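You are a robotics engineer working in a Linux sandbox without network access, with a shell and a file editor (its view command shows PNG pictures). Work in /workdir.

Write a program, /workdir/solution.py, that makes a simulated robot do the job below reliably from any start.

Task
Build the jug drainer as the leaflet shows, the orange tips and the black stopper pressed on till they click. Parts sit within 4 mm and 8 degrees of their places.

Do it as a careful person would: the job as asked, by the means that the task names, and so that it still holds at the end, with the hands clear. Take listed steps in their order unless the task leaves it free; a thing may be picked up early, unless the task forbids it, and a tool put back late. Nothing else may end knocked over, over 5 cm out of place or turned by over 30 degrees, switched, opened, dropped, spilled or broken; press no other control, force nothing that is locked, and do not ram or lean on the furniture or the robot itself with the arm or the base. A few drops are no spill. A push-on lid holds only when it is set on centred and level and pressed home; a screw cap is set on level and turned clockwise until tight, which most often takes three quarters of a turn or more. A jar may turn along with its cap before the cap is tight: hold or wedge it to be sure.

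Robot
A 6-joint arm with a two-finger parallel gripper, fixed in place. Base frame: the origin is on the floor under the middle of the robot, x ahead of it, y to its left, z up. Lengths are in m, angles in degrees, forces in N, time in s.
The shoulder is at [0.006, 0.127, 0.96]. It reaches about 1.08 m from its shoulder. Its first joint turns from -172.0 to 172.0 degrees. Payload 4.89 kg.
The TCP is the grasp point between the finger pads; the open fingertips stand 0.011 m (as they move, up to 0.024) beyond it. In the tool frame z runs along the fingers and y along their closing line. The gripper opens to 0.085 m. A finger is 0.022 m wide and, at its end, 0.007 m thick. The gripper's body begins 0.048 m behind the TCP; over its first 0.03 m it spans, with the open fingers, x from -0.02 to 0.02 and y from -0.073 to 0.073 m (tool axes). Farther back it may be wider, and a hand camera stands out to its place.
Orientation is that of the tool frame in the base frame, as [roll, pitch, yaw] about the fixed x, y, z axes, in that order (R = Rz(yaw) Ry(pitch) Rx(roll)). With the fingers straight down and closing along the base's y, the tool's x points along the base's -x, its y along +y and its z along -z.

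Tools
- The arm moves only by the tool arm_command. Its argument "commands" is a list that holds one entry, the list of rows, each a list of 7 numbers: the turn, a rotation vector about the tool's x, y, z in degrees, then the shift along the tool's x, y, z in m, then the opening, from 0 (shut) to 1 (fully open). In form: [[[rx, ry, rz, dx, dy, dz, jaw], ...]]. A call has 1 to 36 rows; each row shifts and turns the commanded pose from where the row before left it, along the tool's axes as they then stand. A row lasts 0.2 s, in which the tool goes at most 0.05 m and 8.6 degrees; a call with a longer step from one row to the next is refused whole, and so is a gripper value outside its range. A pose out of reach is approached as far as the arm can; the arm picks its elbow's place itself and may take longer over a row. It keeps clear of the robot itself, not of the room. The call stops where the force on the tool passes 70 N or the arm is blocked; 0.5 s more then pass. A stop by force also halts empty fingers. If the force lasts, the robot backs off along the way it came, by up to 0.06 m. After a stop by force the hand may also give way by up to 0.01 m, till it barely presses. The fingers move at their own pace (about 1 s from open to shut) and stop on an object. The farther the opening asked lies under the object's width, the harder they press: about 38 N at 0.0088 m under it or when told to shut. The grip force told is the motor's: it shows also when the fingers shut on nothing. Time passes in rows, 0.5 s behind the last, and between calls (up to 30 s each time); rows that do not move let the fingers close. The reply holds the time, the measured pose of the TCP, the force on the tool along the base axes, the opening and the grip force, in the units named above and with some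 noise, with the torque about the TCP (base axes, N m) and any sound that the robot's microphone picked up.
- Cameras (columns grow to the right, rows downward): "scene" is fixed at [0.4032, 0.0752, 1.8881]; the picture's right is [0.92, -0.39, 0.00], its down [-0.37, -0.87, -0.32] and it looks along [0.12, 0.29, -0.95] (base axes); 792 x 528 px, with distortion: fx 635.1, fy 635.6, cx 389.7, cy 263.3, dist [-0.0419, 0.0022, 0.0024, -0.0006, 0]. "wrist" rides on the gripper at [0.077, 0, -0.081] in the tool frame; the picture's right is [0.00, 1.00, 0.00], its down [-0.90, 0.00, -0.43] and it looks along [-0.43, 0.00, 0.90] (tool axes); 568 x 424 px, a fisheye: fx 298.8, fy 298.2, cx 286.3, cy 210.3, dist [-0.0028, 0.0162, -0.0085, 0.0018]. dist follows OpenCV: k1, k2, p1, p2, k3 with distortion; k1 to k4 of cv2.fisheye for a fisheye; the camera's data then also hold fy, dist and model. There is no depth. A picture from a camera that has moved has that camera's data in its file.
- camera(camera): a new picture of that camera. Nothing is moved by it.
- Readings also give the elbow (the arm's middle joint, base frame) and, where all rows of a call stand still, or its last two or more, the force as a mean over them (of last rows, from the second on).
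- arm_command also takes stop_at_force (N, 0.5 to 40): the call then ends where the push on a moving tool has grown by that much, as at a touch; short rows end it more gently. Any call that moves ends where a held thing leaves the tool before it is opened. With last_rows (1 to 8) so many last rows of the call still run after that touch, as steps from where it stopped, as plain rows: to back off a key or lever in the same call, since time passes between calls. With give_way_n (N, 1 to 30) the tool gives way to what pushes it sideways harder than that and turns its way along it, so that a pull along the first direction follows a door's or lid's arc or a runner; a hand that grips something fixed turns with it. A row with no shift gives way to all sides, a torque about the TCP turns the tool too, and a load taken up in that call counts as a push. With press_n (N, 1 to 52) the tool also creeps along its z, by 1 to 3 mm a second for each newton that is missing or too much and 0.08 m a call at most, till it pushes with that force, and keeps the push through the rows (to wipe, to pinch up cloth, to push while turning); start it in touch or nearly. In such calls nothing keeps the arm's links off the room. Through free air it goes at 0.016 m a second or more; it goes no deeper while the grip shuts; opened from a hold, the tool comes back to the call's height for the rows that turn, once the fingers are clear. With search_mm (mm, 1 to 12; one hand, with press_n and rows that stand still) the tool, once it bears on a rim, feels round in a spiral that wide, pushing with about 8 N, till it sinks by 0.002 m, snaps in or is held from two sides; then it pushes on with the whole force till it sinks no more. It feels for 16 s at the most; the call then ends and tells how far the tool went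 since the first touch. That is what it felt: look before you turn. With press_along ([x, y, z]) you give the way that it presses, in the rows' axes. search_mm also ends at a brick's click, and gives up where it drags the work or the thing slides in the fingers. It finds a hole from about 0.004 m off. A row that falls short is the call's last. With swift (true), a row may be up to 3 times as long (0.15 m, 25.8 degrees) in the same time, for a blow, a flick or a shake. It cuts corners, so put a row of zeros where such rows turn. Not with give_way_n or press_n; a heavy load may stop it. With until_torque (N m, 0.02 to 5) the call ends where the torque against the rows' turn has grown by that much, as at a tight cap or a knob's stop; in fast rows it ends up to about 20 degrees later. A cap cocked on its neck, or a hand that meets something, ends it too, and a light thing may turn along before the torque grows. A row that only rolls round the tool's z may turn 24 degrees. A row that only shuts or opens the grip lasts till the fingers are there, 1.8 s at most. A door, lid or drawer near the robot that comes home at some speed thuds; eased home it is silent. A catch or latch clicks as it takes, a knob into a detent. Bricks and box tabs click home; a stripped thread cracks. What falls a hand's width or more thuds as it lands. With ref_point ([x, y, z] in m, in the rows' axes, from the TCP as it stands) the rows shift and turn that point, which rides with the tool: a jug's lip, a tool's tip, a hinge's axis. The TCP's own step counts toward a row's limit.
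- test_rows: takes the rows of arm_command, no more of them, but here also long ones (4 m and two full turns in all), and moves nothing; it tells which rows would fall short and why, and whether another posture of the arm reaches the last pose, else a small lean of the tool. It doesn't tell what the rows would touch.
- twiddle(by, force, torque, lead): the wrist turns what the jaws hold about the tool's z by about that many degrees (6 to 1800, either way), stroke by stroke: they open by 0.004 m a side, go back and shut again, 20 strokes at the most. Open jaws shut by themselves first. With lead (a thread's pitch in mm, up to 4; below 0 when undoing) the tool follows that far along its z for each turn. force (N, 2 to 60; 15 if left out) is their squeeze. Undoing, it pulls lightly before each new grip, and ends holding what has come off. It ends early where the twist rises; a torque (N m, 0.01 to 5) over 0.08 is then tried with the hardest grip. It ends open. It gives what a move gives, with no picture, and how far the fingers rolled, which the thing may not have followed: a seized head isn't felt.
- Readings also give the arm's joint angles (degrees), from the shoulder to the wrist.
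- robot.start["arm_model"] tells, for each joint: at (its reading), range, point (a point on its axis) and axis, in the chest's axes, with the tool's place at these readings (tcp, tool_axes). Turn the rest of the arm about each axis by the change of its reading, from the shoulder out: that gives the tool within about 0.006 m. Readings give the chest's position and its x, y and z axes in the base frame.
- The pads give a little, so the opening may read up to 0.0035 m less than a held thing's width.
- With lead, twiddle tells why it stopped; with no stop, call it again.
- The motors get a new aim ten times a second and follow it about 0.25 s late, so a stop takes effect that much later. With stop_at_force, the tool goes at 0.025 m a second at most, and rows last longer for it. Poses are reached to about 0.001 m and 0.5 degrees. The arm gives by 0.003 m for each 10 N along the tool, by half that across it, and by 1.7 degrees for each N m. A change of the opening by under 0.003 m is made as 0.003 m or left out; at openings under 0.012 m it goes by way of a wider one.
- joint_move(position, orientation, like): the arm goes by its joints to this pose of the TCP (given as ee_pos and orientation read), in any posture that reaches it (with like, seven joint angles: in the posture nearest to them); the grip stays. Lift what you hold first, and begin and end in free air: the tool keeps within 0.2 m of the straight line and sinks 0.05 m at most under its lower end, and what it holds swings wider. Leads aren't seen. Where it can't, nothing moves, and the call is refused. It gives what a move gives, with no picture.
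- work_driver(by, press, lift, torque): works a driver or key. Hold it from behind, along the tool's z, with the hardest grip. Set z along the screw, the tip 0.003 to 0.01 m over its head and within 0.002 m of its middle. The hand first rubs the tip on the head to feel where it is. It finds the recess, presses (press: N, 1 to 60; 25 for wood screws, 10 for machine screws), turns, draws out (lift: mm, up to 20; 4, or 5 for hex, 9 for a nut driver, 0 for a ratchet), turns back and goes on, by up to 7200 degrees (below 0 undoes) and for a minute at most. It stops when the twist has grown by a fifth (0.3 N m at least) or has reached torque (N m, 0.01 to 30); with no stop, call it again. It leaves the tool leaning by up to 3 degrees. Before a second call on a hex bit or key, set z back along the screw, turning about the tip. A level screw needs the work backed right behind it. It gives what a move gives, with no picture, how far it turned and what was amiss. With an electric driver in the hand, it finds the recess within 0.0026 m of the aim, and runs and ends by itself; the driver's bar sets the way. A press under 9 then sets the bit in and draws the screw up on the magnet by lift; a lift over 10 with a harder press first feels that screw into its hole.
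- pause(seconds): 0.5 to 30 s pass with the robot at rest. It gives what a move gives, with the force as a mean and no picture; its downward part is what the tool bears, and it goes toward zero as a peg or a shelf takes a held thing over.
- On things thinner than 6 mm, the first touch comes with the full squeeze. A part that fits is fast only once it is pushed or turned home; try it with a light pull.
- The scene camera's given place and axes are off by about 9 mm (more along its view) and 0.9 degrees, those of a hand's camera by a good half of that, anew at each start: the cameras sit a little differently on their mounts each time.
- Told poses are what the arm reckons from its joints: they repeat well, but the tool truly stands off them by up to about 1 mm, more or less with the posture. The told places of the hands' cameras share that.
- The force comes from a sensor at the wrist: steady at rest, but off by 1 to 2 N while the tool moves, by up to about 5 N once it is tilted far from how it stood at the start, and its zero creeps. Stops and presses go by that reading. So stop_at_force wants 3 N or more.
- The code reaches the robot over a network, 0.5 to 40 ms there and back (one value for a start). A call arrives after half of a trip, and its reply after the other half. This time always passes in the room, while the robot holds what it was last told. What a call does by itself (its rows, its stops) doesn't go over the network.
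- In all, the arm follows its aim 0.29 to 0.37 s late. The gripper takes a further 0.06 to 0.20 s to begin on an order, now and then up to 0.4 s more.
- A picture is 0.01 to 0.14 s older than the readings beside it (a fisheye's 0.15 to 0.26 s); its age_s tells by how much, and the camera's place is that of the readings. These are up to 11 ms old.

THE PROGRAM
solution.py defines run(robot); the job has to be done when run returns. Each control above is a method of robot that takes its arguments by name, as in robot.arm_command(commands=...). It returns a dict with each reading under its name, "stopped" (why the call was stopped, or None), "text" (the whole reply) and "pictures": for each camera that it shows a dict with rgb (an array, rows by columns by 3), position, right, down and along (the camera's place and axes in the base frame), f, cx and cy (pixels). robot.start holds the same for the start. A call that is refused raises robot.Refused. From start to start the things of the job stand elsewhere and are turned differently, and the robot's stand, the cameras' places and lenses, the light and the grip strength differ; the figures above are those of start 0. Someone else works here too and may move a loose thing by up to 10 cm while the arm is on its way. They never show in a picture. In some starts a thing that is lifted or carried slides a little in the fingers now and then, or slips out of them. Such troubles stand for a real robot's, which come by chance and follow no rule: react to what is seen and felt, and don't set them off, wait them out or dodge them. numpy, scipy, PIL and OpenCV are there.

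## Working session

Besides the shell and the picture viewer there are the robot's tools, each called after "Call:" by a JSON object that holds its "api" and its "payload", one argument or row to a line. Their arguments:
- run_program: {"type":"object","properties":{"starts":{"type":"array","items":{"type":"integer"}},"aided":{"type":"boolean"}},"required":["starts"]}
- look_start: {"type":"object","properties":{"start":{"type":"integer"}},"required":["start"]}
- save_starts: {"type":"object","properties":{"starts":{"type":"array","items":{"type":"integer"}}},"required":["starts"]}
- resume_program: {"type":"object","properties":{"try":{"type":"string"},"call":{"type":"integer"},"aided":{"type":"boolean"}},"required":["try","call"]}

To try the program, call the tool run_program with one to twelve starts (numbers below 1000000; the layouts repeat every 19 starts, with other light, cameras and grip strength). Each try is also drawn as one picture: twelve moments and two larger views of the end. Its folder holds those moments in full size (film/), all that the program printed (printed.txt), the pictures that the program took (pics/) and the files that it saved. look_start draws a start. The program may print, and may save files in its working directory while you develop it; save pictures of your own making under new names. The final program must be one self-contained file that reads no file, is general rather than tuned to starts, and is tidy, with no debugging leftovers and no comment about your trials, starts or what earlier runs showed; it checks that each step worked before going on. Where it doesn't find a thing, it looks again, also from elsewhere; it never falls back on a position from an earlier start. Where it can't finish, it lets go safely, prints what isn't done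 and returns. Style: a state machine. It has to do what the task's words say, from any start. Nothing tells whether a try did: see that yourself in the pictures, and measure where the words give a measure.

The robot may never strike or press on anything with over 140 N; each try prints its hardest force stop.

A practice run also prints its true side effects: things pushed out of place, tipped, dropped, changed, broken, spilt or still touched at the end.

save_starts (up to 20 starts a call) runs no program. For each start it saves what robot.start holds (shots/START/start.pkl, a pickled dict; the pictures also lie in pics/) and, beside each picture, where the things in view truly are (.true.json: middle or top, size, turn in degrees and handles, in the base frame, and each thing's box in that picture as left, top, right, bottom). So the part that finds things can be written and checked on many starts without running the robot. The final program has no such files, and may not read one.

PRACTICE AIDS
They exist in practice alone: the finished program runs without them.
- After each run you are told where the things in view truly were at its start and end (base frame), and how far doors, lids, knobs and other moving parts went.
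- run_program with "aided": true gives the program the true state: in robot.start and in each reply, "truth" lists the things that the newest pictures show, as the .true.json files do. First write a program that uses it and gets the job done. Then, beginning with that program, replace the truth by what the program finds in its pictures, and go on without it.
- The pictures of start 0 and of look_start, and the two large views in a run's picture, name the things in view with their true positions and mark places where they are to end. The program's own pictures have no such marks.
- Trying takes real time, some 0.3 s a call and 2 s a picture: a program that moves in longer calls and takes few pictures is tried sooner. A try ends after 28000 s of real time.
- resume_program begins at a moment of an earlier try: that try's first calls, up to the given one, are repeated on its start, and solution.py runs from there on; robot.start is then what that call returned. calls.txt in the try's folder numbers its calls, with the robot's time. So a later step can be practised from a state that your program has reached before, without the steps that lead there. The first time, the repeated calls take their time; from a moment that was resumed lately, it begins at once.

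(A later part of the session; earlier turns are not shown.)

```bash
cd /workdir && ls && wc -l src/*.py && cat src/a_head.py src/b_parts.py
```

```text
__pycache__
dev
pics
runs
shots
solution.py
src
src_014
src_015
start0
view
   97 src/a_head.py
  247 src/b_parts.py
  359 src/c_vision.py
  230 src/d_plan.py
  120 src/e_hand.py
  522 src/f_job.py
 1575 total
"""Builds the jug drainer, step by step as its leaflet shows.

Lengths are in mm and angles in degrees. A pose is a 4 x 4 matrix, in the robot's base frame
unless it is said otherwise; most functions also take whole stacks of poses.
"""
from dataclasses import dataclass, replace
from functools import cached_property

import cv2
import numpy as np
from scipy.spatial.transform import Rotation

X, Y, Z = np.eye(3)


# ---------------------------------------------------------------- poses

def unit(v):
    return v / (np.linalg.norm(v, axis=-1, keepdims=True) + 1e-12)


def shift(offset):
    offset = np.asarray(offset, float)
    pose = np.tile(np.eye(4), offset.shape[:-1] + (1, 1))
    pose[..., :3, 3] = offset
    return pose


def turn(axis, angle=1.0):
    """The turn about an axis through the origin; without an angle, by a rotation vector."""
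    vector = np.asarray(axis, float) * np.asarray(angle, float)[..., None]
    pose = shift(np.zeros(vector.shape))
    matrices = Rotation.from_rotvec(vector.reshape(-1, 3), degrees=True).as_matrix()
    pose[..., :3, :3] = matrices.reshape(vector.shape + (3,))
    return pose


def frame(origin, axes):
    """The pose with this origin whose axes are the columns of a nearly orthogonal matrix."""
    pose = shift(origin)
    pose[:3, :3] = Rotation.from_matrix(axes).as_matrix()
    return pose


def nudge(steps):
    """Poses from six numbers each: a shift and a rotation vector."""
    return shift(steps[..., :3]) @ turn(steps[..., 3:])


def inverse(pose):
    return np.linalg.inv(pose)


def origin(pose):
    return pose[..., :3, 3]


def apply(pose, points):
    moved = np.atleast_2d(points) @ np.swapaxes(pose[..., :3, :3], -1, -2) + origin(pose)[..., None, :]
    return moved if np.ndim(points) > 1 else moved[..., 0, :]


def distance(a, b):
    return np.linalg.norm(np.subtract(a, b), axis=-1)


def angle_between(a, b):
    return np.degrees(np.arccos(np.clip(np.sum(unit(a) * unit(b), -1), -1, 1)))


def rotation_vector(start, end):
    """The turn from one pose to another, about the axes of the first."""
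    return Rotation.from_matrix(start[:3, :3].T @ end[:3, :3]).as_rotvec(degrees=True)


def bearing(v):
    return np.degrees(np.arctan2(v[..., 1], v[..., 0]))


def wrap(angle):
    return (angle + 180) % 360 - 180


def grid(*axes):
    """All combinations of the given values, one in each row."""
    return np.stack(np.meshgrid(*axes, indexing="ij"), -1).reshape(-1, len(axes)).astype(float)


def best(pairs):
    """Of (score, thing) pairs, the one with the highest score."""
    return max(pairs, key=lambda pair: pair[0], default=(-np.inf, None))


def ramp(value, zero, one):
    return np.clip((value - zero) / (one - zero), 0, 1)


# ---------------------------------------------------------------- the kit

BOARD, WOOD, ORANGE, WHITE, BLACK, GREEN, RIM, STEEL, HOLED = range(9)


def ring(radius, z, x=0.0, y=0.0, count=24):
    angles = np.arange(count) * 2 * np.pi / count
    return np.c_[x + radius * np.cos(angles), y + radius * np.sin(angles), np.full(count, z)]


def lathe(*profile):
    """The corners of a round body, from (radius, height) pairs."""
    return np.vstack([ring(radius, z) for radius, z in profile])


def rod(start, end, radius):
    axis = unit(np.subtract(end, start))
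    rim = ring(radius, 0, count=12) @ np.array([X, np.cross(axis, X), axis])
    return np.vstack([rim + start, rim + end])


def slab(half_x, half_y, heights, bevel=0.0, x=0.0, y=0.0):
    """The corners of a box with bevelled upright edges; with one height, of a flat polygon."""
    corners = [grid([-a, a], [-b, b], heights) for a, b in ((half_x - bevel, half_y), (half_x, half_y - bevel))]
    return np.vstack(corners) + (x, y, 0)


@dataclass
class Piece:
    """A convex piece of a part, or a flat mark on it that shows from one side only."""
    corners: np.ndarray
    material: int
    facing: np.ndarray = None
    hollow: bool = False


@dataclass
class Hold:
    """A way to grip a part: the pads close along an axis on a line of contact."""
    axis: np.ndarray
    width: float
    line: tuple
    aims: tuple
    slant: float = 0
    cost: float = 0


@dataclass
class Telltale:
    """Spots on one face that tell a pose from its twin of the same outline: the light ones
    outshine the dark ones by more than the margin only in the true pose."""
    twin: np.ndarray
    facing: np.ndarray
    light: np.ndarray
    dark: np.ndarray
    margin: float


@dataclass(eq=False)
class Kind:
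    """A kind of part. Its origin is the middle of its foot, and its z points up when it is built in."""
    name: str
    pieces: list
    seats: list = ()
    holds: list = ()
    makeshifts: list = ()
    rests: list = ()
    topples_upright: tuple = ()
    spins: int = 24
    reversible: bool = False
    entry: float = 0
    let_go: float = 0
    clicks: bool = False
    checked_above: float = -np.inf
    hidden_below: float = -np.inf
    jig: tuple = None
    telltales: list = ()
    least_score: float = 0.45

    @cached_property
    def corners(self):
        return np.vstack([piece.corners for piece in self.pieces])

    @cached_property
    def middle(self):
        return (self.corners.min(0) + self.corners.max(0)) / 2

    @cached_property
    def radius(self):
        return distance(self.corners, self.middle).max()

    @property
    def round(self):
        return self.spins > 2

    @property
    def leanings(self):
        """The tilts at which it may come to rest on or against something."""
        step = 15 if self.radius > 30 else 30
        return sorted({*self.rests, *range(0, 91 if self.reversible else 181, step)})

    @cached_property
    def flip(self):
        return shift(self.middle) @ turn(Y, 180) @ shift(-self.middle)

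    @cached_property
    def crown(self):
        """The upper part of it, by which it is checked once it is built in."""
        return replace(self, hidden_below=self.checked_above)

    @cached_property
    def inverted(self):
        solid = [piece for piece in self.pieces if piece.facing is None]
        return replace(self, pieces=[replace(piece, corners=apply(self.flip, piece.corners)) for piece in solid])

    @cached_property
    def surface(self):
        return self.templates[::29, :, :3].reshape(-1, 3)

    def outline(self, eye, count):
        """Points along the edges that show from the eye, their outward normals and their pieces."""
        ahead = unit(self.middle - eye)
        across = unit(np.cross(ahead, X if abs(ahead[0]) < 0.8 else Y))
        plane = np.c_[across, np.cross(ahead, across)]
        loops = []
        for number, piece in enumerate(self.pieces):
            rays = piece.corners - eye
            if piece.facing is None or unit(rays.mean(0)) @ piece.facing < -0.3:
                flat = rays @ plane / np.maximum(rays @ ahead, 1)[:, None]
                hull = cv2.convexHull(1000 * flat.astype(np.float32), returnPoints=False).ravel()
                starts, ends = rays[hull], rays[np.roll(hull, -1)]
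                normals = unit(np.cross(ends, starts))
                loops.append((number, starts, ends, normals, distance(flat[hull], flat[np.roll(hull, -1)])))
        spacing = sum(loop[-1].sum() for loop in loops) / count
        found = []
        for number, starts, ends, normals, lengths in loops:
            piece = self.pieces[number]
            along = np.interp(np.arange(spacing / 2, lengths.sum(), spacing),
                              np.r_[0, lengths.cumsum()], np.arange(len(lengths) + 1))
            edge = np.minimum(along.astype(int), len(lengths) - 1)
            rays = starts[edge] + (along - edge)[:, None] * (ends - starts)[edge]
            shown = rays[:, 2] + eye[2] > self.hidden_below
            for other, _, _, walls, _ in loops:
                if other != number and piece.facing is None and self.pieces[other].facing is None:
                    shown &= (rays @ walls.T).max(1) > 0.5
            outward = normals[edge] * (-1 if piece.hollow else 1)
            found.append(np.c_[rays + eye, outward, np.full(len(rays), number)][shown])
        found = np.vstack(found)
        return found[:, :3], found[:, 3:6], found[:, 6].astype(int)

    @cached_property
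    def templates(self):
        """Outlines with equally many points, from every 15 degrees of latitude and longitude.
        Short edges get more than their share of the points, so that the ends of a long part count."""
        table = []
        for down, around in np.radians(grid(np.arange(7.5, 180, 15), np.arange(-172.5, 180, 15))):
            eye = 300 * np.array([np.sin(down) * np.cos(around), np.sin(down) * np.sin(around), np.cos(down)])
            points, normals, pieces = self.outline(self.middle + eye * max(1, self.radius / 100), 240)
            materials = [self.pieces[number].material for number in pieces]
            shares = np.cumsum((np.maximum(normals @ normals.T, 0) ** 8).sum(1) ** -0.5)
            chosen = np.searchsorted(shares, (np.arange(40) + 0.5) / 40 * shares[-1])
            table.append(np.c_[points, normals, materials][chosen])
        return np.array(table, np.float32)


def upright_line(low, high):
    return (0, 0, low), (0, 0, high)


def radial_line(inner, outer, z):
    return (inner, 0, z), (outer, 0, z)


def socket_marks(x, y, z, inner, outer):
    return [Piece(ring(outer, z, x, y), RIM, Z), Piece(ring(inner, z, x, y), RIM, Z, hollow=True)]


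BOARD_HEIGHT = 9
FLOOR = 20
POST_SOCKETS = [(118, 45), (0, 45), (-118, 45)]
HOOP_SOCKETS = [(-155, -54), (-118, -54), (-81, -54)]
WELL, FRAME, PEG = (-12, -54), (76, -54), (148, -54)

TRAY = Kind("base", [Piece(slab(180, 100, [0, 24], 3), GREEN)], spins=2)
BASE = Kind("base", [
    *[mark for x, y in POST_SOCKETS for mark in socket_marks(x, y, 43.2, 8.1, 13.8)],
    *[mark for x, y in HOOP_SOCKETS for leg in (-26, 26) for mark in socket_marks(x, y + leg, 34.6, 3.2, 7.3)],
    *socket_marks(*WELL, 26.7, 24.5, 28.7),
    Piece(slab(30.7, 30.7, [33.2], 2, *FRAME), RIM, Z),
    Piece(slab(26.4, 26.4, [33.2], 1, *FRAME), RIM, Z, hollow=True),
    Piece(lathe((4.1, FLOOR), (4.1, 30)) + (*PEG, 0), GREEN)], spins=1)

POST = Kind(
    "post", [Piece(lathe((8, 0), (8, 140)), WOOD), Piece(lathe((5, 140), (5, 150)), WOOD)],
    seats=[(x, y, FLOOR) for x, y in POST_SOCKETS], entry=24, checked_above=90, jig=(14, 14, 25), least_score=0.52,
    holds=[Hold(Y, 16, upright_line(0, 140), (0.8, 0.65), slant=25)],
    makeshifts=[Hold(Y, 16, upright_line(0, 140), (0.5, 0.35, 0.2, 0.07, 0.93))], rests=(0, 77, 90, 103))
COLLAR = Kind(
    "collar", [Piece(lathe((26, 0), (26, 10)), WHITE),
               Piece(ring(9.5, 10), WHITE, Z, hollow=True), Piece(ring(9.5, 0), WHITE, -Z, hollow=True)],
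    seats=[(x, y, 44) for x, y in POST_SOCKETS], entry=126, let_go=68, reversible=True, least_score=0.55,
    holds=[Hold(Y, 52, upright_line(0, 10), (0.5,))],
    makeshifts=[Hold(Z, 10, radial_line(10, 26, 5), (0.5,))], rests=(0, 90))
TIP = Kind(
    "orange tip", [Piece(lathe((12, 0), (12, 14), (11.1, 17.1), (8.5, 19.7), (4.6, 21.4), (0.5, 22)), ORANGE)],
    seats=[(x, y, FLOOR + 140) for x, y in POST_SOCKETS], entry=10, clicks=True,
    holds=[Hold(Y, 24, upright_line(0, 14), (0.5,))], rests=(0, 90, 180), topples_upright=(15, 30))
HOOP = Kind(
    "hoop", [Piece(rod((0, -16, 85), (0, 16, 85), 6), WHITE),
             *[Piece(rod((0, side * y0, z0), (0, side * y1, z1), 3), STEEL) for side in (-1, 1)
               for y0, z0, y1, z1 in ((26, 0, 26, 76), (26, 76, 23.4, 82.4), (23.4, 82.4, 16, 85))]],
    seats=[(x, y, FLOOR) for x, y in HOOP_SOCKETS], entry=15, checked_above=18, spins=2, jig=(7, 33, 15), least_score=0.6,
    holds=[Hold(Y, 58, upright_line(0, 71), (1, 0.88, 0.75)),
           Hold(X, 12, ((0, -16, 85), (0, 16, 85)), (0.5,), cost=1)],
    makeshifts=[Hold(Z, 12, ((0, -16, 85), (0, 16, 85)), (0.5, 0.25, 0.75)),
                Hold(Y, 6, ((0, 26, 0), (0, 26, 71)), (0.75, 0.9, 0.6, 0.45, 0.3, 0.15))], rests=(0, 88))
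STOPPER = Kind(
    "stopper", [Piece(lathe((12, 0), (12, 17), (10, 19)), BLACK)],
    seats=[(*PEG, FLOOR)], entry=10, clicks=True, least_score=0.65,
    telltales=[Telltale(shift(19 * Z) @ turn(Y, 180), -Z, ring(7.5, 0), ring(2, 0), 0.08)],
    holds=[Hold(Y, 24, upright_line(0, 17), (0.6,))], makeshifts=[Hold(Z, 19, radial_line(-9, 9, 9.5), (0.5,))],
    rests=(0, 90, 180), topples_upright=(15, 30))
DISC = Kind(
    "drain disc", [Piece(lathe((24, 0), (24, 4)), HOLED), Piece(lathe((5.5, 4), (5.5, 26)), STEEL),
                   Piece(ring(5.5, 26), STEEL, Z)],
    seats=[(*WELL, FLOOR)], entry=8,
    holds=[Hold(Y, 11, upright_line(5, 26), (0.6,)), Hold(Y, 48, upright_line(0, 4), (0.5,), cost=1)],
    makeshifts=[Hold(Z, 4, radial_line(10, 24, 2), (0.6,))], rests=(0, 132), topples_upright=(15, 30))
HOLDER = Kind(
    "spoon holder", [Piece(slab(26, 26, [0, 70], 2), WHITE), Piece(slab(26, 26, [70], 2), WHITE, Z),
                     Piece(slab(23.4, 23.4, [70], 1), WHITE, Z, hollow=True)],
    seats=[(*FRAME, FLOOR)], entry=13.5, checked_above=15, spins=2, least_score=0.5,
    telltales=[Telltale(shift(70 * Z) @ turn(Y, 180), Z, slab(24.7, 24.7, [70], 15), slab(17, 17, [70], 9), 0.15),
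               Telltale(turn(Z, 90), Z, grid([-3.6, 3.6], [-21.5, -20.5, 20.5, 21.5], [68.5]),
                        grid([-7, 0, 7], [-21.5, -20.5, 20.5, 21.5], [68.5]), 0.1)],
    holds=[Hold(axis, 52, upright_line(0, 70), (0.8, 0.65)) for axis in (X, Y)],
    makeshifts=[Hold(axis, 52, upright_line(0, 70), (0.5, 0.3, 0.12, 0.9)) for axis in (X, Y)],
    rests=(0, 90, 180), topples_upright=(12,))
DIVIDER = Kind(
    "divider", [Piece(slab(2, 22.5, [0, 90]), ORANGE)],
    seats=[(*FRAME, FLOOR + 4)], entry=66, checked_above=70, spins=2, reversible=True, jig=(8, 28, 12), least_score=0.38,
    holds=[Hold(Y, 45, upright_line(0, 90), (0.9, 0.8)), Hold(X, 4, upright_line(0, 90), (0.9,), cost=1)],
    makeshifts=[Hold(Y, 45, upright_line(0, 90), (0.5, 0.65))], rests=(0, 90))

LEAFLET_ORDER = [POST, COLLAR, TIP, HOOP, STOPPER, DISC, HOLDER, DIVIDER]
```

```bash
cd /workdir && cat src/c_vision.py
```

```text
# ---------------------------------------------------------------- pictures

def fingertip(gap):
    """How far the fingertips stand beyond the TCP at this opening."""
    return 24.3 - 57.15 + np.sqrt(57.15 ** 2 - (gap / 2 - 5.8) ** 2)


def told_pose(shot):
    return frame(1000 * np.array(shot["position"]), np.c_[shot["right"], shot["down"], shot["along"]])


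class Picture:
    """A picture redrawn as a pinhole camera would see it, with the hand's own fingers masked out."""
    FISHEYE = np.array([[300.0, 0, 420], [0, 300, 265], [0, 0, 1]])

    def __init__(self, shot, mount, white=None, tool=None, gap=None):
        lens = np.array([[shot["f"], 0, shot["cx"]], [0, shot["fy"], shot["cy"]], [0, 0, 1]])
        raw = np.asarray(shot["rgb"], np.float32)
        dist = np.array(shot["dist"], float)
        if shot["model"] == "fisheye":
            self.lens = self.FISHEYE
            maps = cv2.fisheye.initUndistortRectifyMap(lens, dist, np.eye(3), self.lens, (840, 480), cv2.CV_32FC1)
        else:
            self.lens = lens
            maps = cv2.initUndistortRectifyMap(lens, dist, None, lens, raw.shape[1::-1], cv2.CV_32FC1)
        self.told = told_pose(shot)
        self.camera = self.told @ mount
        self.valid = cv2.remap(np.ones(raw.shape[:2], np.uint8), *maps, cv2.INTER_NEAREST)
        self.valid = cv2.erode(self.valid, np.ones((9, 9)), borderValue=0)
        if tool is not None:
            self.mask_hand(tool, gap)
        rgb = cv2.remap(cv2.GaussianBlur(raw, (0, 0), 0.6), *maps, cv2.INTER_LINEAR)
        pixels = rgb[self.valid > 0][::7]
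        self.white = np.percentile(pixels, 93, axis=0) if white is None else white
        brightest = np.percentile((pixels / self.white).max(1), 93)
        self.rgb = (rgb / (self.white * brightest)).astype(np.float32)

    def mask_hand(self, tool, gap):
        half, tip = gap / 2, fingertip(gap)
        pad = grid([-12.5, 12.5], [half - 1, half + 10], [tip + 1.5, tip - 45])
        link = np.vstack([grid([-16, 16], [half + 3, half + 22], [tip - 30]), grid([-21, 21], [4, 75], [-50])])
        for corners in (pad, pad * (1, -1, 1), link, link * (1, -1, 1), grid([-21, 21], [-75, 75], [-45, -60])):
            cv2.fillConvexPoly(self.valid, self.hull(apply(tool, corners)), 0)

    def discount(self, corners, material):
        """Keeps the pixels that a known piece accounts for from counting toward anything else."""
        covered = cv2.fillConvexPoly(np.zeros_like(self.valid), self.hull(corners), 1)
        index = np.flatnonzero(cv2.dilate(covered, np.ones((5, 5))))
        self.materials[:, index] *= 1 - self.materials[material, index]

    def hull(self, corners):
        return cv2.convexHull(np.clip(self.project(corners), -3000, 3000).astype(np.int32))

    def pixels(self, local):
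        return local[..., :2] / np.maximum(local[..., 2:], 1) * self.lens.diagonal()[:2].astype(local.dtype) \
            + self.lens[:2, 2].astype(local.dtype)

    def project(self, points):
        return self.pixels(apply(inverse(self.camera), points))

    def index(self, pixels):
        """Where these pixels lie in the flattened picture; its border is never valid."""
        height, width = self.valid.shape
        return (np.clip(pixels[..., 1] + 0.5, 0, height - 1).astype(np.int32) * width
                + np.clip(pixels[..., 0] + 0.5, 0, width - 1).astype(np.int32))

    @cached_property
    def logs(self):
        return np.log(self.rgb + np.float32(0.08))

    def dots(self):
        """For each pixel: how dark the darkest small round dot near it is."""
        light = self.logs.mean(2)
        layers = []
        for radius in (3, 5, 7):
            circle = cv2.circle(np.zeros((2 * radius + 1,) * 2, np.uint8), (radius, radius), radius, 1)
            depth = cv2.erode(light, circle) - cv2.GaussianBlur(light, (0, 0), radius / 5)
            layers.append(cv2.dilate(depth, cv2.getStructuringElement(cv2.MORPH_ELLIPSE, (4 * radius + 1,) * 2)))
        return np.max(layers, 0)

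    @cached_property
    def materials(self):
        """For each material and pixel: how well the colour suits it, from 0 to 1."""
        red, green, blue = cv2.split(cv2.GaussianBlur(self.logs, (0, 0), 0.7))
        redness, yellowness, light = red - green, green - blue, self.rgb.max(2)
        grey = ramp(abs(redness - 0.02), 0.2, 0.12) * ramp(abs(yellowness - 0.04), 0.3, 0.2)
        tan = ramp(redness, 0.42, 0.34) * ramp(yellowness, 0.17, 0.27)
        maps = {
            BOARD: tan * ramp(redness, 0.03, 0.1),
            WOOD: tan * ramp(redness, -0.14, -0.05),
            ORANGE: ramp(redness, 0.3, 0.42),
            WHITE: grey * ramp(light, 0.25, 0.4),
            BLACK: grey * ramp(light, 0.5, 0.35),
            GREEN: ramp(redness, -0.08, -0.16),
            RIM: ramp(redness, -0.02, -0.1),
            STEEL: np.ones_like(light),
            HOLED: ramp(abs(redness), 0.22, 0.14) * ramp(self.dots() * (1 + 2 * ramp(light, 0.9, 1.1)), 0.04, 0.16)}
        return np.array([maps[material].ravel() for material in range(len(maps))], np.float32)


# ---------------------------------------------------------------- finding and fitting

def match(kind, poses, pictures, reach, every=1, shown=0.6):
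    """For each pose, from 0 to 1: has the outline the part's colour inside and another one outside?
    It scores less where a smaller share of the outline than shown is in sight."""
    if len(poses) > 4000:
        return np.concatenate([match(kind, chunk, pictures, reach, every, shown)
                               for chunk in np.array_split(poses, len(poses) // 4000 + 1)])
    total, seen = np.zeros((2, len(poses)))
    for picture in pictures:
        local = (inverse(picture.camera) @ poses).astype(np.float32)
        axes = np.swapaxes(local[:, :3, :3], 1, 2)
        eye = -np.einsum("nij,nj->ni", axes, origin(local)) - kind.middle
        cell = np.minimum(angle_between(eye, Z) // 15, 11) * 24 + (bearing(eye) + 180) // 15 % 24
        outline = kind.templates[cell.astype(int), ::every]
        points = outline[..., :3] @ axes + origin(local)[:, None]
        normals = outline[..., 3:6] @ axes * np.float32(reach)
        inner, outer = (picture.index(picture.pixels(points + side * normals)) for side in (-1, 1))
        valid = picture.valid.take(inner) & picture.valid.take(outer)
        logs = picture.logs.reshape(-1, 3)
        contrast = np.abs(logs.take(inner, 0) - logs.take(outer, 0)) @ np.ones(3, np.float32)
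        suits = picture.materials[outline[..., 6].astype(np.int32), inner]
        total += (valid * suits * contrast ** 2 / (contrast ** 2 + 0.09)).mean(1)
        seen += valid.mean(1)
    return total / np.maximum(seen, shown * min(len(pictures), 2))


def climb(kind, poses, pictures, spread, reaches, pivots=None, tries=80):
    """Improves each pose by ever smaller random steps about its pivot; gives the poses and their scores."""
    random = np.random.default_rng(0)
    spread = np.array(spread, float)
    scores = np.zeros(len(poses))
    for reach in reaches:
        steps = random.normal(size=(len(poses), tries, 6)) * spread * random.uniform(0.2, 1, (len(poses), tries, 1))
        steps[:, 0] = 0
        about = (shift(apply(poses, kind.middle)) if pivots is None else pivots)[:, None]
        trials = about @ nudge(steps) @ inverse(about) @ poses[:, None]
        scores = match(kind, trials.reshape(-1, 4, 4), pictures, reach).reshape(len(poses), tries)
        poses, scores = trials[np.arange(len(poses)), scores.argmax(1)], scores.max(1)
        spread *= 0.85
    return poses, scores


def attitudes(kind, tilt, step):
    """The ways a part can lie at this tilt with its middle over the origin, a step apart at its rim."""
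    tilted = turn(Y, tilt) @ shift(-kind.middle)
    corners = apply(tilted, kind.corners)
    span = 360 / kind.spins if tilt % 180 == 0 else 360
    count = 1 if span < 90 else int(np.radians(span) * distance(corners[:, :2], 0).max() / (1.6 * step)) + 1
    return shift(-Z * corners[:, 2].min()) @ turn(Z, np.arange(count) * span / count) @ tilted


def peaks(kind, poses, scores, apart, most):
    """The numbers of the best poses that lie apart from one another."""
    ends = apply(poses, kind.middle + np.array([[0, 0, -0.5], [0, 0, 0.5]]) * kind.middle[2])
    order, chosen = np.argsort(-scores), []
    while len(order) and len(chosen) < most:
        chosen.append(order[0])
        order = order[distance(ends[order], ends[order[0]]).max(1) > apart]
    return chosen


def search(kind, pictures, spots, tilts, step=3.0):
    """Looks for parts that rest on any of the spots. Gives (score, pose) pairs."""
    turned = np.concatenate([attitudes(kind, tilt, step) for tilt in tilts])
    views = np.array([unit(apply(inverse(picture.camera), spots + Z * kind.middle[2]))[:, 2] for picture in pictures])
    found = []
    for number, picture in enumerate(pictures):
        mine = spots[views.argmax(0) == number]
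        if len(mine) == 0:
            continue
        near = [pictures[other] for other in np.argsort(-views[:, views.argmax(0) == number].mean(1))[:3]]
        placed = shift(mine[::2] if len(mine) * len(turned) > 300000 else mine)
        scores = np.array([match(kind, placed @ attitude, [picture], step, every=3).astype(np.float32)
                           for attitude in turned])
        top = np.argpartition(scores, -min(6000, scores.size), axis=None)[-6000:]
        poses = placed[top % len(placed)] @ turned[top // len(placed)]
        poses = poses[peaks(kind, poses, match(kind, poses, near, step), 3 * step, 16)]
        sway = np.degrees(1.2 * step / kind.radius)
        poses, scores = climb(kind, poses, near, [step, step, 1.5 * step, sway, sway, sway],
                              step * np.array([1, 1, 1, 0.8, 0.8, 0.7, 0.7, 0.7]))
        found += zip(scores, poses)
    return found


def measure_edges(kind, pose, picture, reach):
    """Looks across the outline for the true edges. Gives the outline's points and the planes through
    the camera that hold those edges, both in the camera's frame, and a weight for each."""
    local = inverse(picture.camera) @ pose
    points, normals, numbers = kind.outline(origin(inverse(local)), int(np.clip(4 * kind.radius, 100, 600)))
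    points, across = apply(local, points), unit((normals @ local[:3, :3].T)[:, :2])
    pixels = picture.pixels(points)
    offsets = np.arange(-reach - 2, reach + 2.1, 0.5)
    lines = pixels[:, None] + offsets[:, None] * across[:, None]
    profile = sum(cv2.remap(picture.rgb, (lines + step * across[:, None, ::-1] * (-1, 1)).astype(np.float32),
                            None, cv2.INTER_LINEAR) for step in (-1, 0, 1))
    drop = (profile[:, :-2] - profile[:, 2:]) / (profile.mean((1, 2), keepdims=True) + 0.2)
    material = np.array([kind.pieces[number].material for number in numbers])[:, None]
    strength = np.select([material == RIM, material == BLACK], [drop.mean(2), -drop.mean(2)],
                         np.sqrt((drop ** 2).mean(2)))
    suits = picture.materials[material, picture.index(lines[:, :-4] - across[:, None])]
    before, peak, after = strength[:, :-2], strength[:, 1:-1], strength[:, 2:]
    merit = np.where((peak > before) & (peak >= after), peak, 0) * (0.3 + 0.7 * suits)
    merit *= np.exp(-0.5 * (offsets[2:-2] / reach) ** 2)
    edge = np.arange(len(points)), merit.argmax(1)
    bend = np.minimum(before[edge] - 2 * peak[edge] + after[edge], -1e-9)
    offset = offsets[2:-2][edge[1]] + np.clip(0.25 * (before[edge] - after[edge]) / bend, -0.5, 0.5)
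    edges = pixels + offset[:, None] * across
    planes = np.c_[across, -(across * edges).sum(1)] @ picture.lens / np.maximum(points[:, 2:], 1)
    usable = picture.valid.take(picture.index(pixels)) & picture.valid.take(picture.index(edges))
    return points, planes, usable * (merit[edge] > 0.015) * np.minimum(merit[edge] / 0.06, 1)


def fit(kind, pose, pictures, doubt, reaches=(4, 3, 2, 2), pivot=None, calibrate=False):
    """Fits a pose to the edges in the pictures. doubt is how far it may be off: three shifts and three
    turns about the pivot's axes. With calibrate, the camera's mount in the pictures is fitted too."""
    pivot = shift(apply(pose, kind.middle)) if pivot is None else pivot
    stiffness = 1 / np.r_[doubt, [5, 5, 5, 1, 1, 1] if calibrate else [1e-4] * 6] ** 2
    change = np.zeros(12)
    for reach in reaches:
        slopes, misses, weights = [], [], []
        for picture in pictures:
            points, planes, weight = measure_edges(kind, pose, picture, reach)
            about = inverse(picture.camera) @ pivot
            pull, arm = planes @ about[:3, :3], apply(inverse(about), points)
            slopes.append(np.c_[pull, np.radians(np.cross(arm, pull)), -planes, -np.radians(np.cross(points, planes))])
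            misses.append((points * planes).sum(1))
            weights.append(weight)
        slopes, misses, weights = np.vstack(slopes), np.concatenate(misses), np.concatenate(weights)
        step = np.zeros(12)
        for _ in range(8):
            weighted = slopes.T * weights / (1 + ((misses + slopes @ step) / max(0.4, reach / 5)) ** 2)
            step = -np.linalg.solve(weighted @ slopes + np.diag(stiffness), weighted @ misses + stiffness * change)
        change += step
        pose = pivot @ nudge(step[:6]) @ inverse(pivot) @ pose
        if calibrate:
            for picture in pictures:
                picture.camera = picture.camera @ nudge(step[6:])
    return pose


def level(pose):
    """The same pose with its z straight up."""
    return shift(origin(pose)) @ turn(Z, bearing(pose[:3, 0]))


def agreement(kind, pose, pictures):
    """The share of the outline that lies on an edge in the pictures, to within about half a pixel."""
    shares = []
    for picture in pictures:
        points, planes, weight = measure_edges(kind, pose, picture, 2)
        seen = picture.valid.take(picture.index(picture.pixels(points))) > 0
        shares.append((weight / (1 + ((points * planes).sum(1) / 0.7) ** 2))[seen])
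    shares = np.concatenate(shares)
    return shares.sum() / max(len(shares), 30)


def likeness(kind, pose, pictures):
    return agreement(kind, pose, pictures) + match(kind, pose[None], pictures, 1.2)[0]


def telltale_evidence(sign, pose, pictures):
    """Above zero if the telltale shows where this pose puts it, below if it is missing there."""
    evidence = 0
    for picture in pictures:
        squareness = unit(origin(inverse(pose) @ picture.camera)) @ sign.facing
        light, dark = (picture.index(picture.project(apply(pose, spots))) for spots in (sign.light, sign.dark))
        if picture.valid.take(light).all():
            logs = picture.logs.mean(2)
            evidence += ramp(squareness, 0.25, 0.7) * (logs.take(light).mean() - logs.take(dark).mean() - sign.margin)
    return evidence


def is_upside_down(kind, pose, pictures):
    """Does a part in its seat look more like one that is in the wrong way up?"""
    if kind.telltales:
        return distance(follow_telltales(replace(kind, telltales=kind.telltales[:1]), pose, pictures)[:3, 2], Z) > 1
    right, wrong = (likeness(shape.crown, fit(shape.crown, pose, pictures, np.ones(6)), pictures)
                    for shape in (kind, kind.inverted))
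    return wrong > right + 0.05


def follow_telltales(kind, pose, pictures):
    for sign in kind.telltales:
        pose = max(pose, pose @ sign.twin, key=lambda pose: telltale_evidence(sign, pose, pictures))
    return pose


def lay_to_rest(kind, pose, terrain):
    """The nearest pose in which the part rests flat on the ground."""
    tilt = min(kind.rests, key=lambda rest: abs(rest - angle_between(pose[:3, 2], Z)))
    heading = bearing(pose[:3, 2]) if tilt % 180 else bearing(pose[:3, 1]) - 90
    middle = apply(pose, kind.middle)
    return shift(middle - terrain.above(terrain.ground, middle) * Z) @ turn(Z, heading) @ attitudes(kind, tilt, np.inf)[0]


def refine(kind, guesses, pictures, terrain, untouched):
    """Fits each guess at a part's pose, also upside down and at rest, to close pictures, and gives the
    likeliest. A part at rest is likelier than a leaning one, and an untouched one most likely upright."""
    sway = np.degrees(2 / kind.radius)
    lean = sway if kind.jig else 0.01
    guesses = np.array(guesses if kind.reversible else [*guesses, *(guess @ kind.flip for guess in guesses)])
    climbed, _ = climb(kind, guesses, pictures, [1.5, 1.5, 2.5, sway, sway, sway], [2, 2, 1.5, 1.5, 1.2, 1], tries=200)
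    rated = []
    for guess in climbed:
        free = fit(kind, guess, pictures, [2, 2, 2, sway, sway, sway])
        if kind.reversible and free[2, 2] < 0:
            free = free @ kind.flip
        resting, _ = climb(kind, lay_to_rest(kind, free, terrain)[None], pictures, [2, 2, 0, 0, 0, sway], [2, 1.5, 1.2])
        resting = fit(kind, resting[0], pictures, [2, 2, 0.05, lean, lean, sway], (3, 2, 2))
        for pose, bonus in ((free, 0), (resting, 0.12)):
            sunk = -terrain.above(terrain.ground, apply(pose, kind.corners)).min()
            bonus += 0.12 * (untouched and pose[2, 2] > 0.9) - 0.05 * max(sunk - 2, 0)
            rated.append((likeness(kind, pose, pictures) + bonus, pose))
    return follow_telltales(kind, best(rated)[1], pictures)


def fit_base_and_mount(guess, pictures, reaches):
    """Fits the camera's mount together with the base, whichever way round that stands.
    Gives how well they agree with the pictures, and the two poses."""
    for picture in pictures:
        picture.camera = picture.told
    tray = fit(TRAY, guess, pictures, [9, 9, 5, 0.01, 0.01, 3], reaches, calibrate=True)
    ways, scores = climb(BASE, tray @ turn(Z, [0, 180]), pictures, [2, 2, 3, 0, 0, 0.3], [2, 2, 2, 1.5, 1.5])
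    base = fit(BASE, ways[scores.argmax()], pictures, [5, 5, 5, 0.01, 0.01, 1], (8, 6, 4, 3, 2, 2, 2), calibrate=True)
    return agreement(BASE, base, pictures), (base, inverse(pictures[0].told) @ pictures[0].camera)


def follow_base(base, pictures):
    """Where the base stands now, if it may have been pushed."""
    near = origin(base) + grid(*[np.arange(-150, 151, 6)] * 2, [0])
    trays = shift(near)[:, None] @ shift(-origin(base)) @ base @ turn(Z, np.arange(-16, 17, 2))
    trays = trays.reshape(-1, 4, 4)
    guesses = np.array([base, trays[match(TRAY, trays, pictures, 6).argmax()]])
    guesses, scores = climb(BASE, guesses, pictures, [3, 3, 0, 0, 0, 1], [2.5, 2.5, 2, 2, 1.5, 1.5], tries=300)
    return level(fit(BASE, guesses[scores.argmax()], pictures, [1, 1, 0.01, 0.01, 0.01, 0.3], (3, 2, 2)))


def find_boards(kit, pictures):
    """The top corners of the wooden boards that the parts are laid out on."""
    xs, ys = np.arange(-750, 750, 3), np.arange(-220, 190, 3)
    points = apply(kit, grid(xs, ys, [BOARD_HEIGHT]))
    wood, seen = np.zeros((2, len(points)))
    for picture in pictures:
        index = picture.index(picture.project(points))
        weight = picture.valid.take(index) * ramp(unit(apply(inverse(picture.camera), points))[:, 2], 0.7, 0.9)
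        wood += weight * picture.materials[BOARD, index]
        seen += weight
    mask = (wood > 0.5 * seen + 0.05).astype(np.uint8).reshape(len(xs), len(ys))
    mask = cv2.morphologyEx(mask, cv2.MORPH_OPEN, np.ones((3, 3)))
    boards = []
    for contour in cv2.findContours(mask, cv2.RETR_EXTERNAL, cv2.CHAIN_APPROX_SIMPLE)[0]:
        filled = cv2.morphologyEx(cv2.fillPoly(np.zeros_like(mask), [contour], 1), cv2.MORPH_OPEN, np.ones((7, 7)))
        if filled.sum() > 1500:
            cells = cv2.boxPoints(cv2.minAreaRect(np.argwhere(filled).astype(np.float32)))
            boards.append(apply(kit, np.c_[3 * cells + (xs[0], ys[0]), np.full(4, BOARD_HEIGHT)]))
    return boards
```

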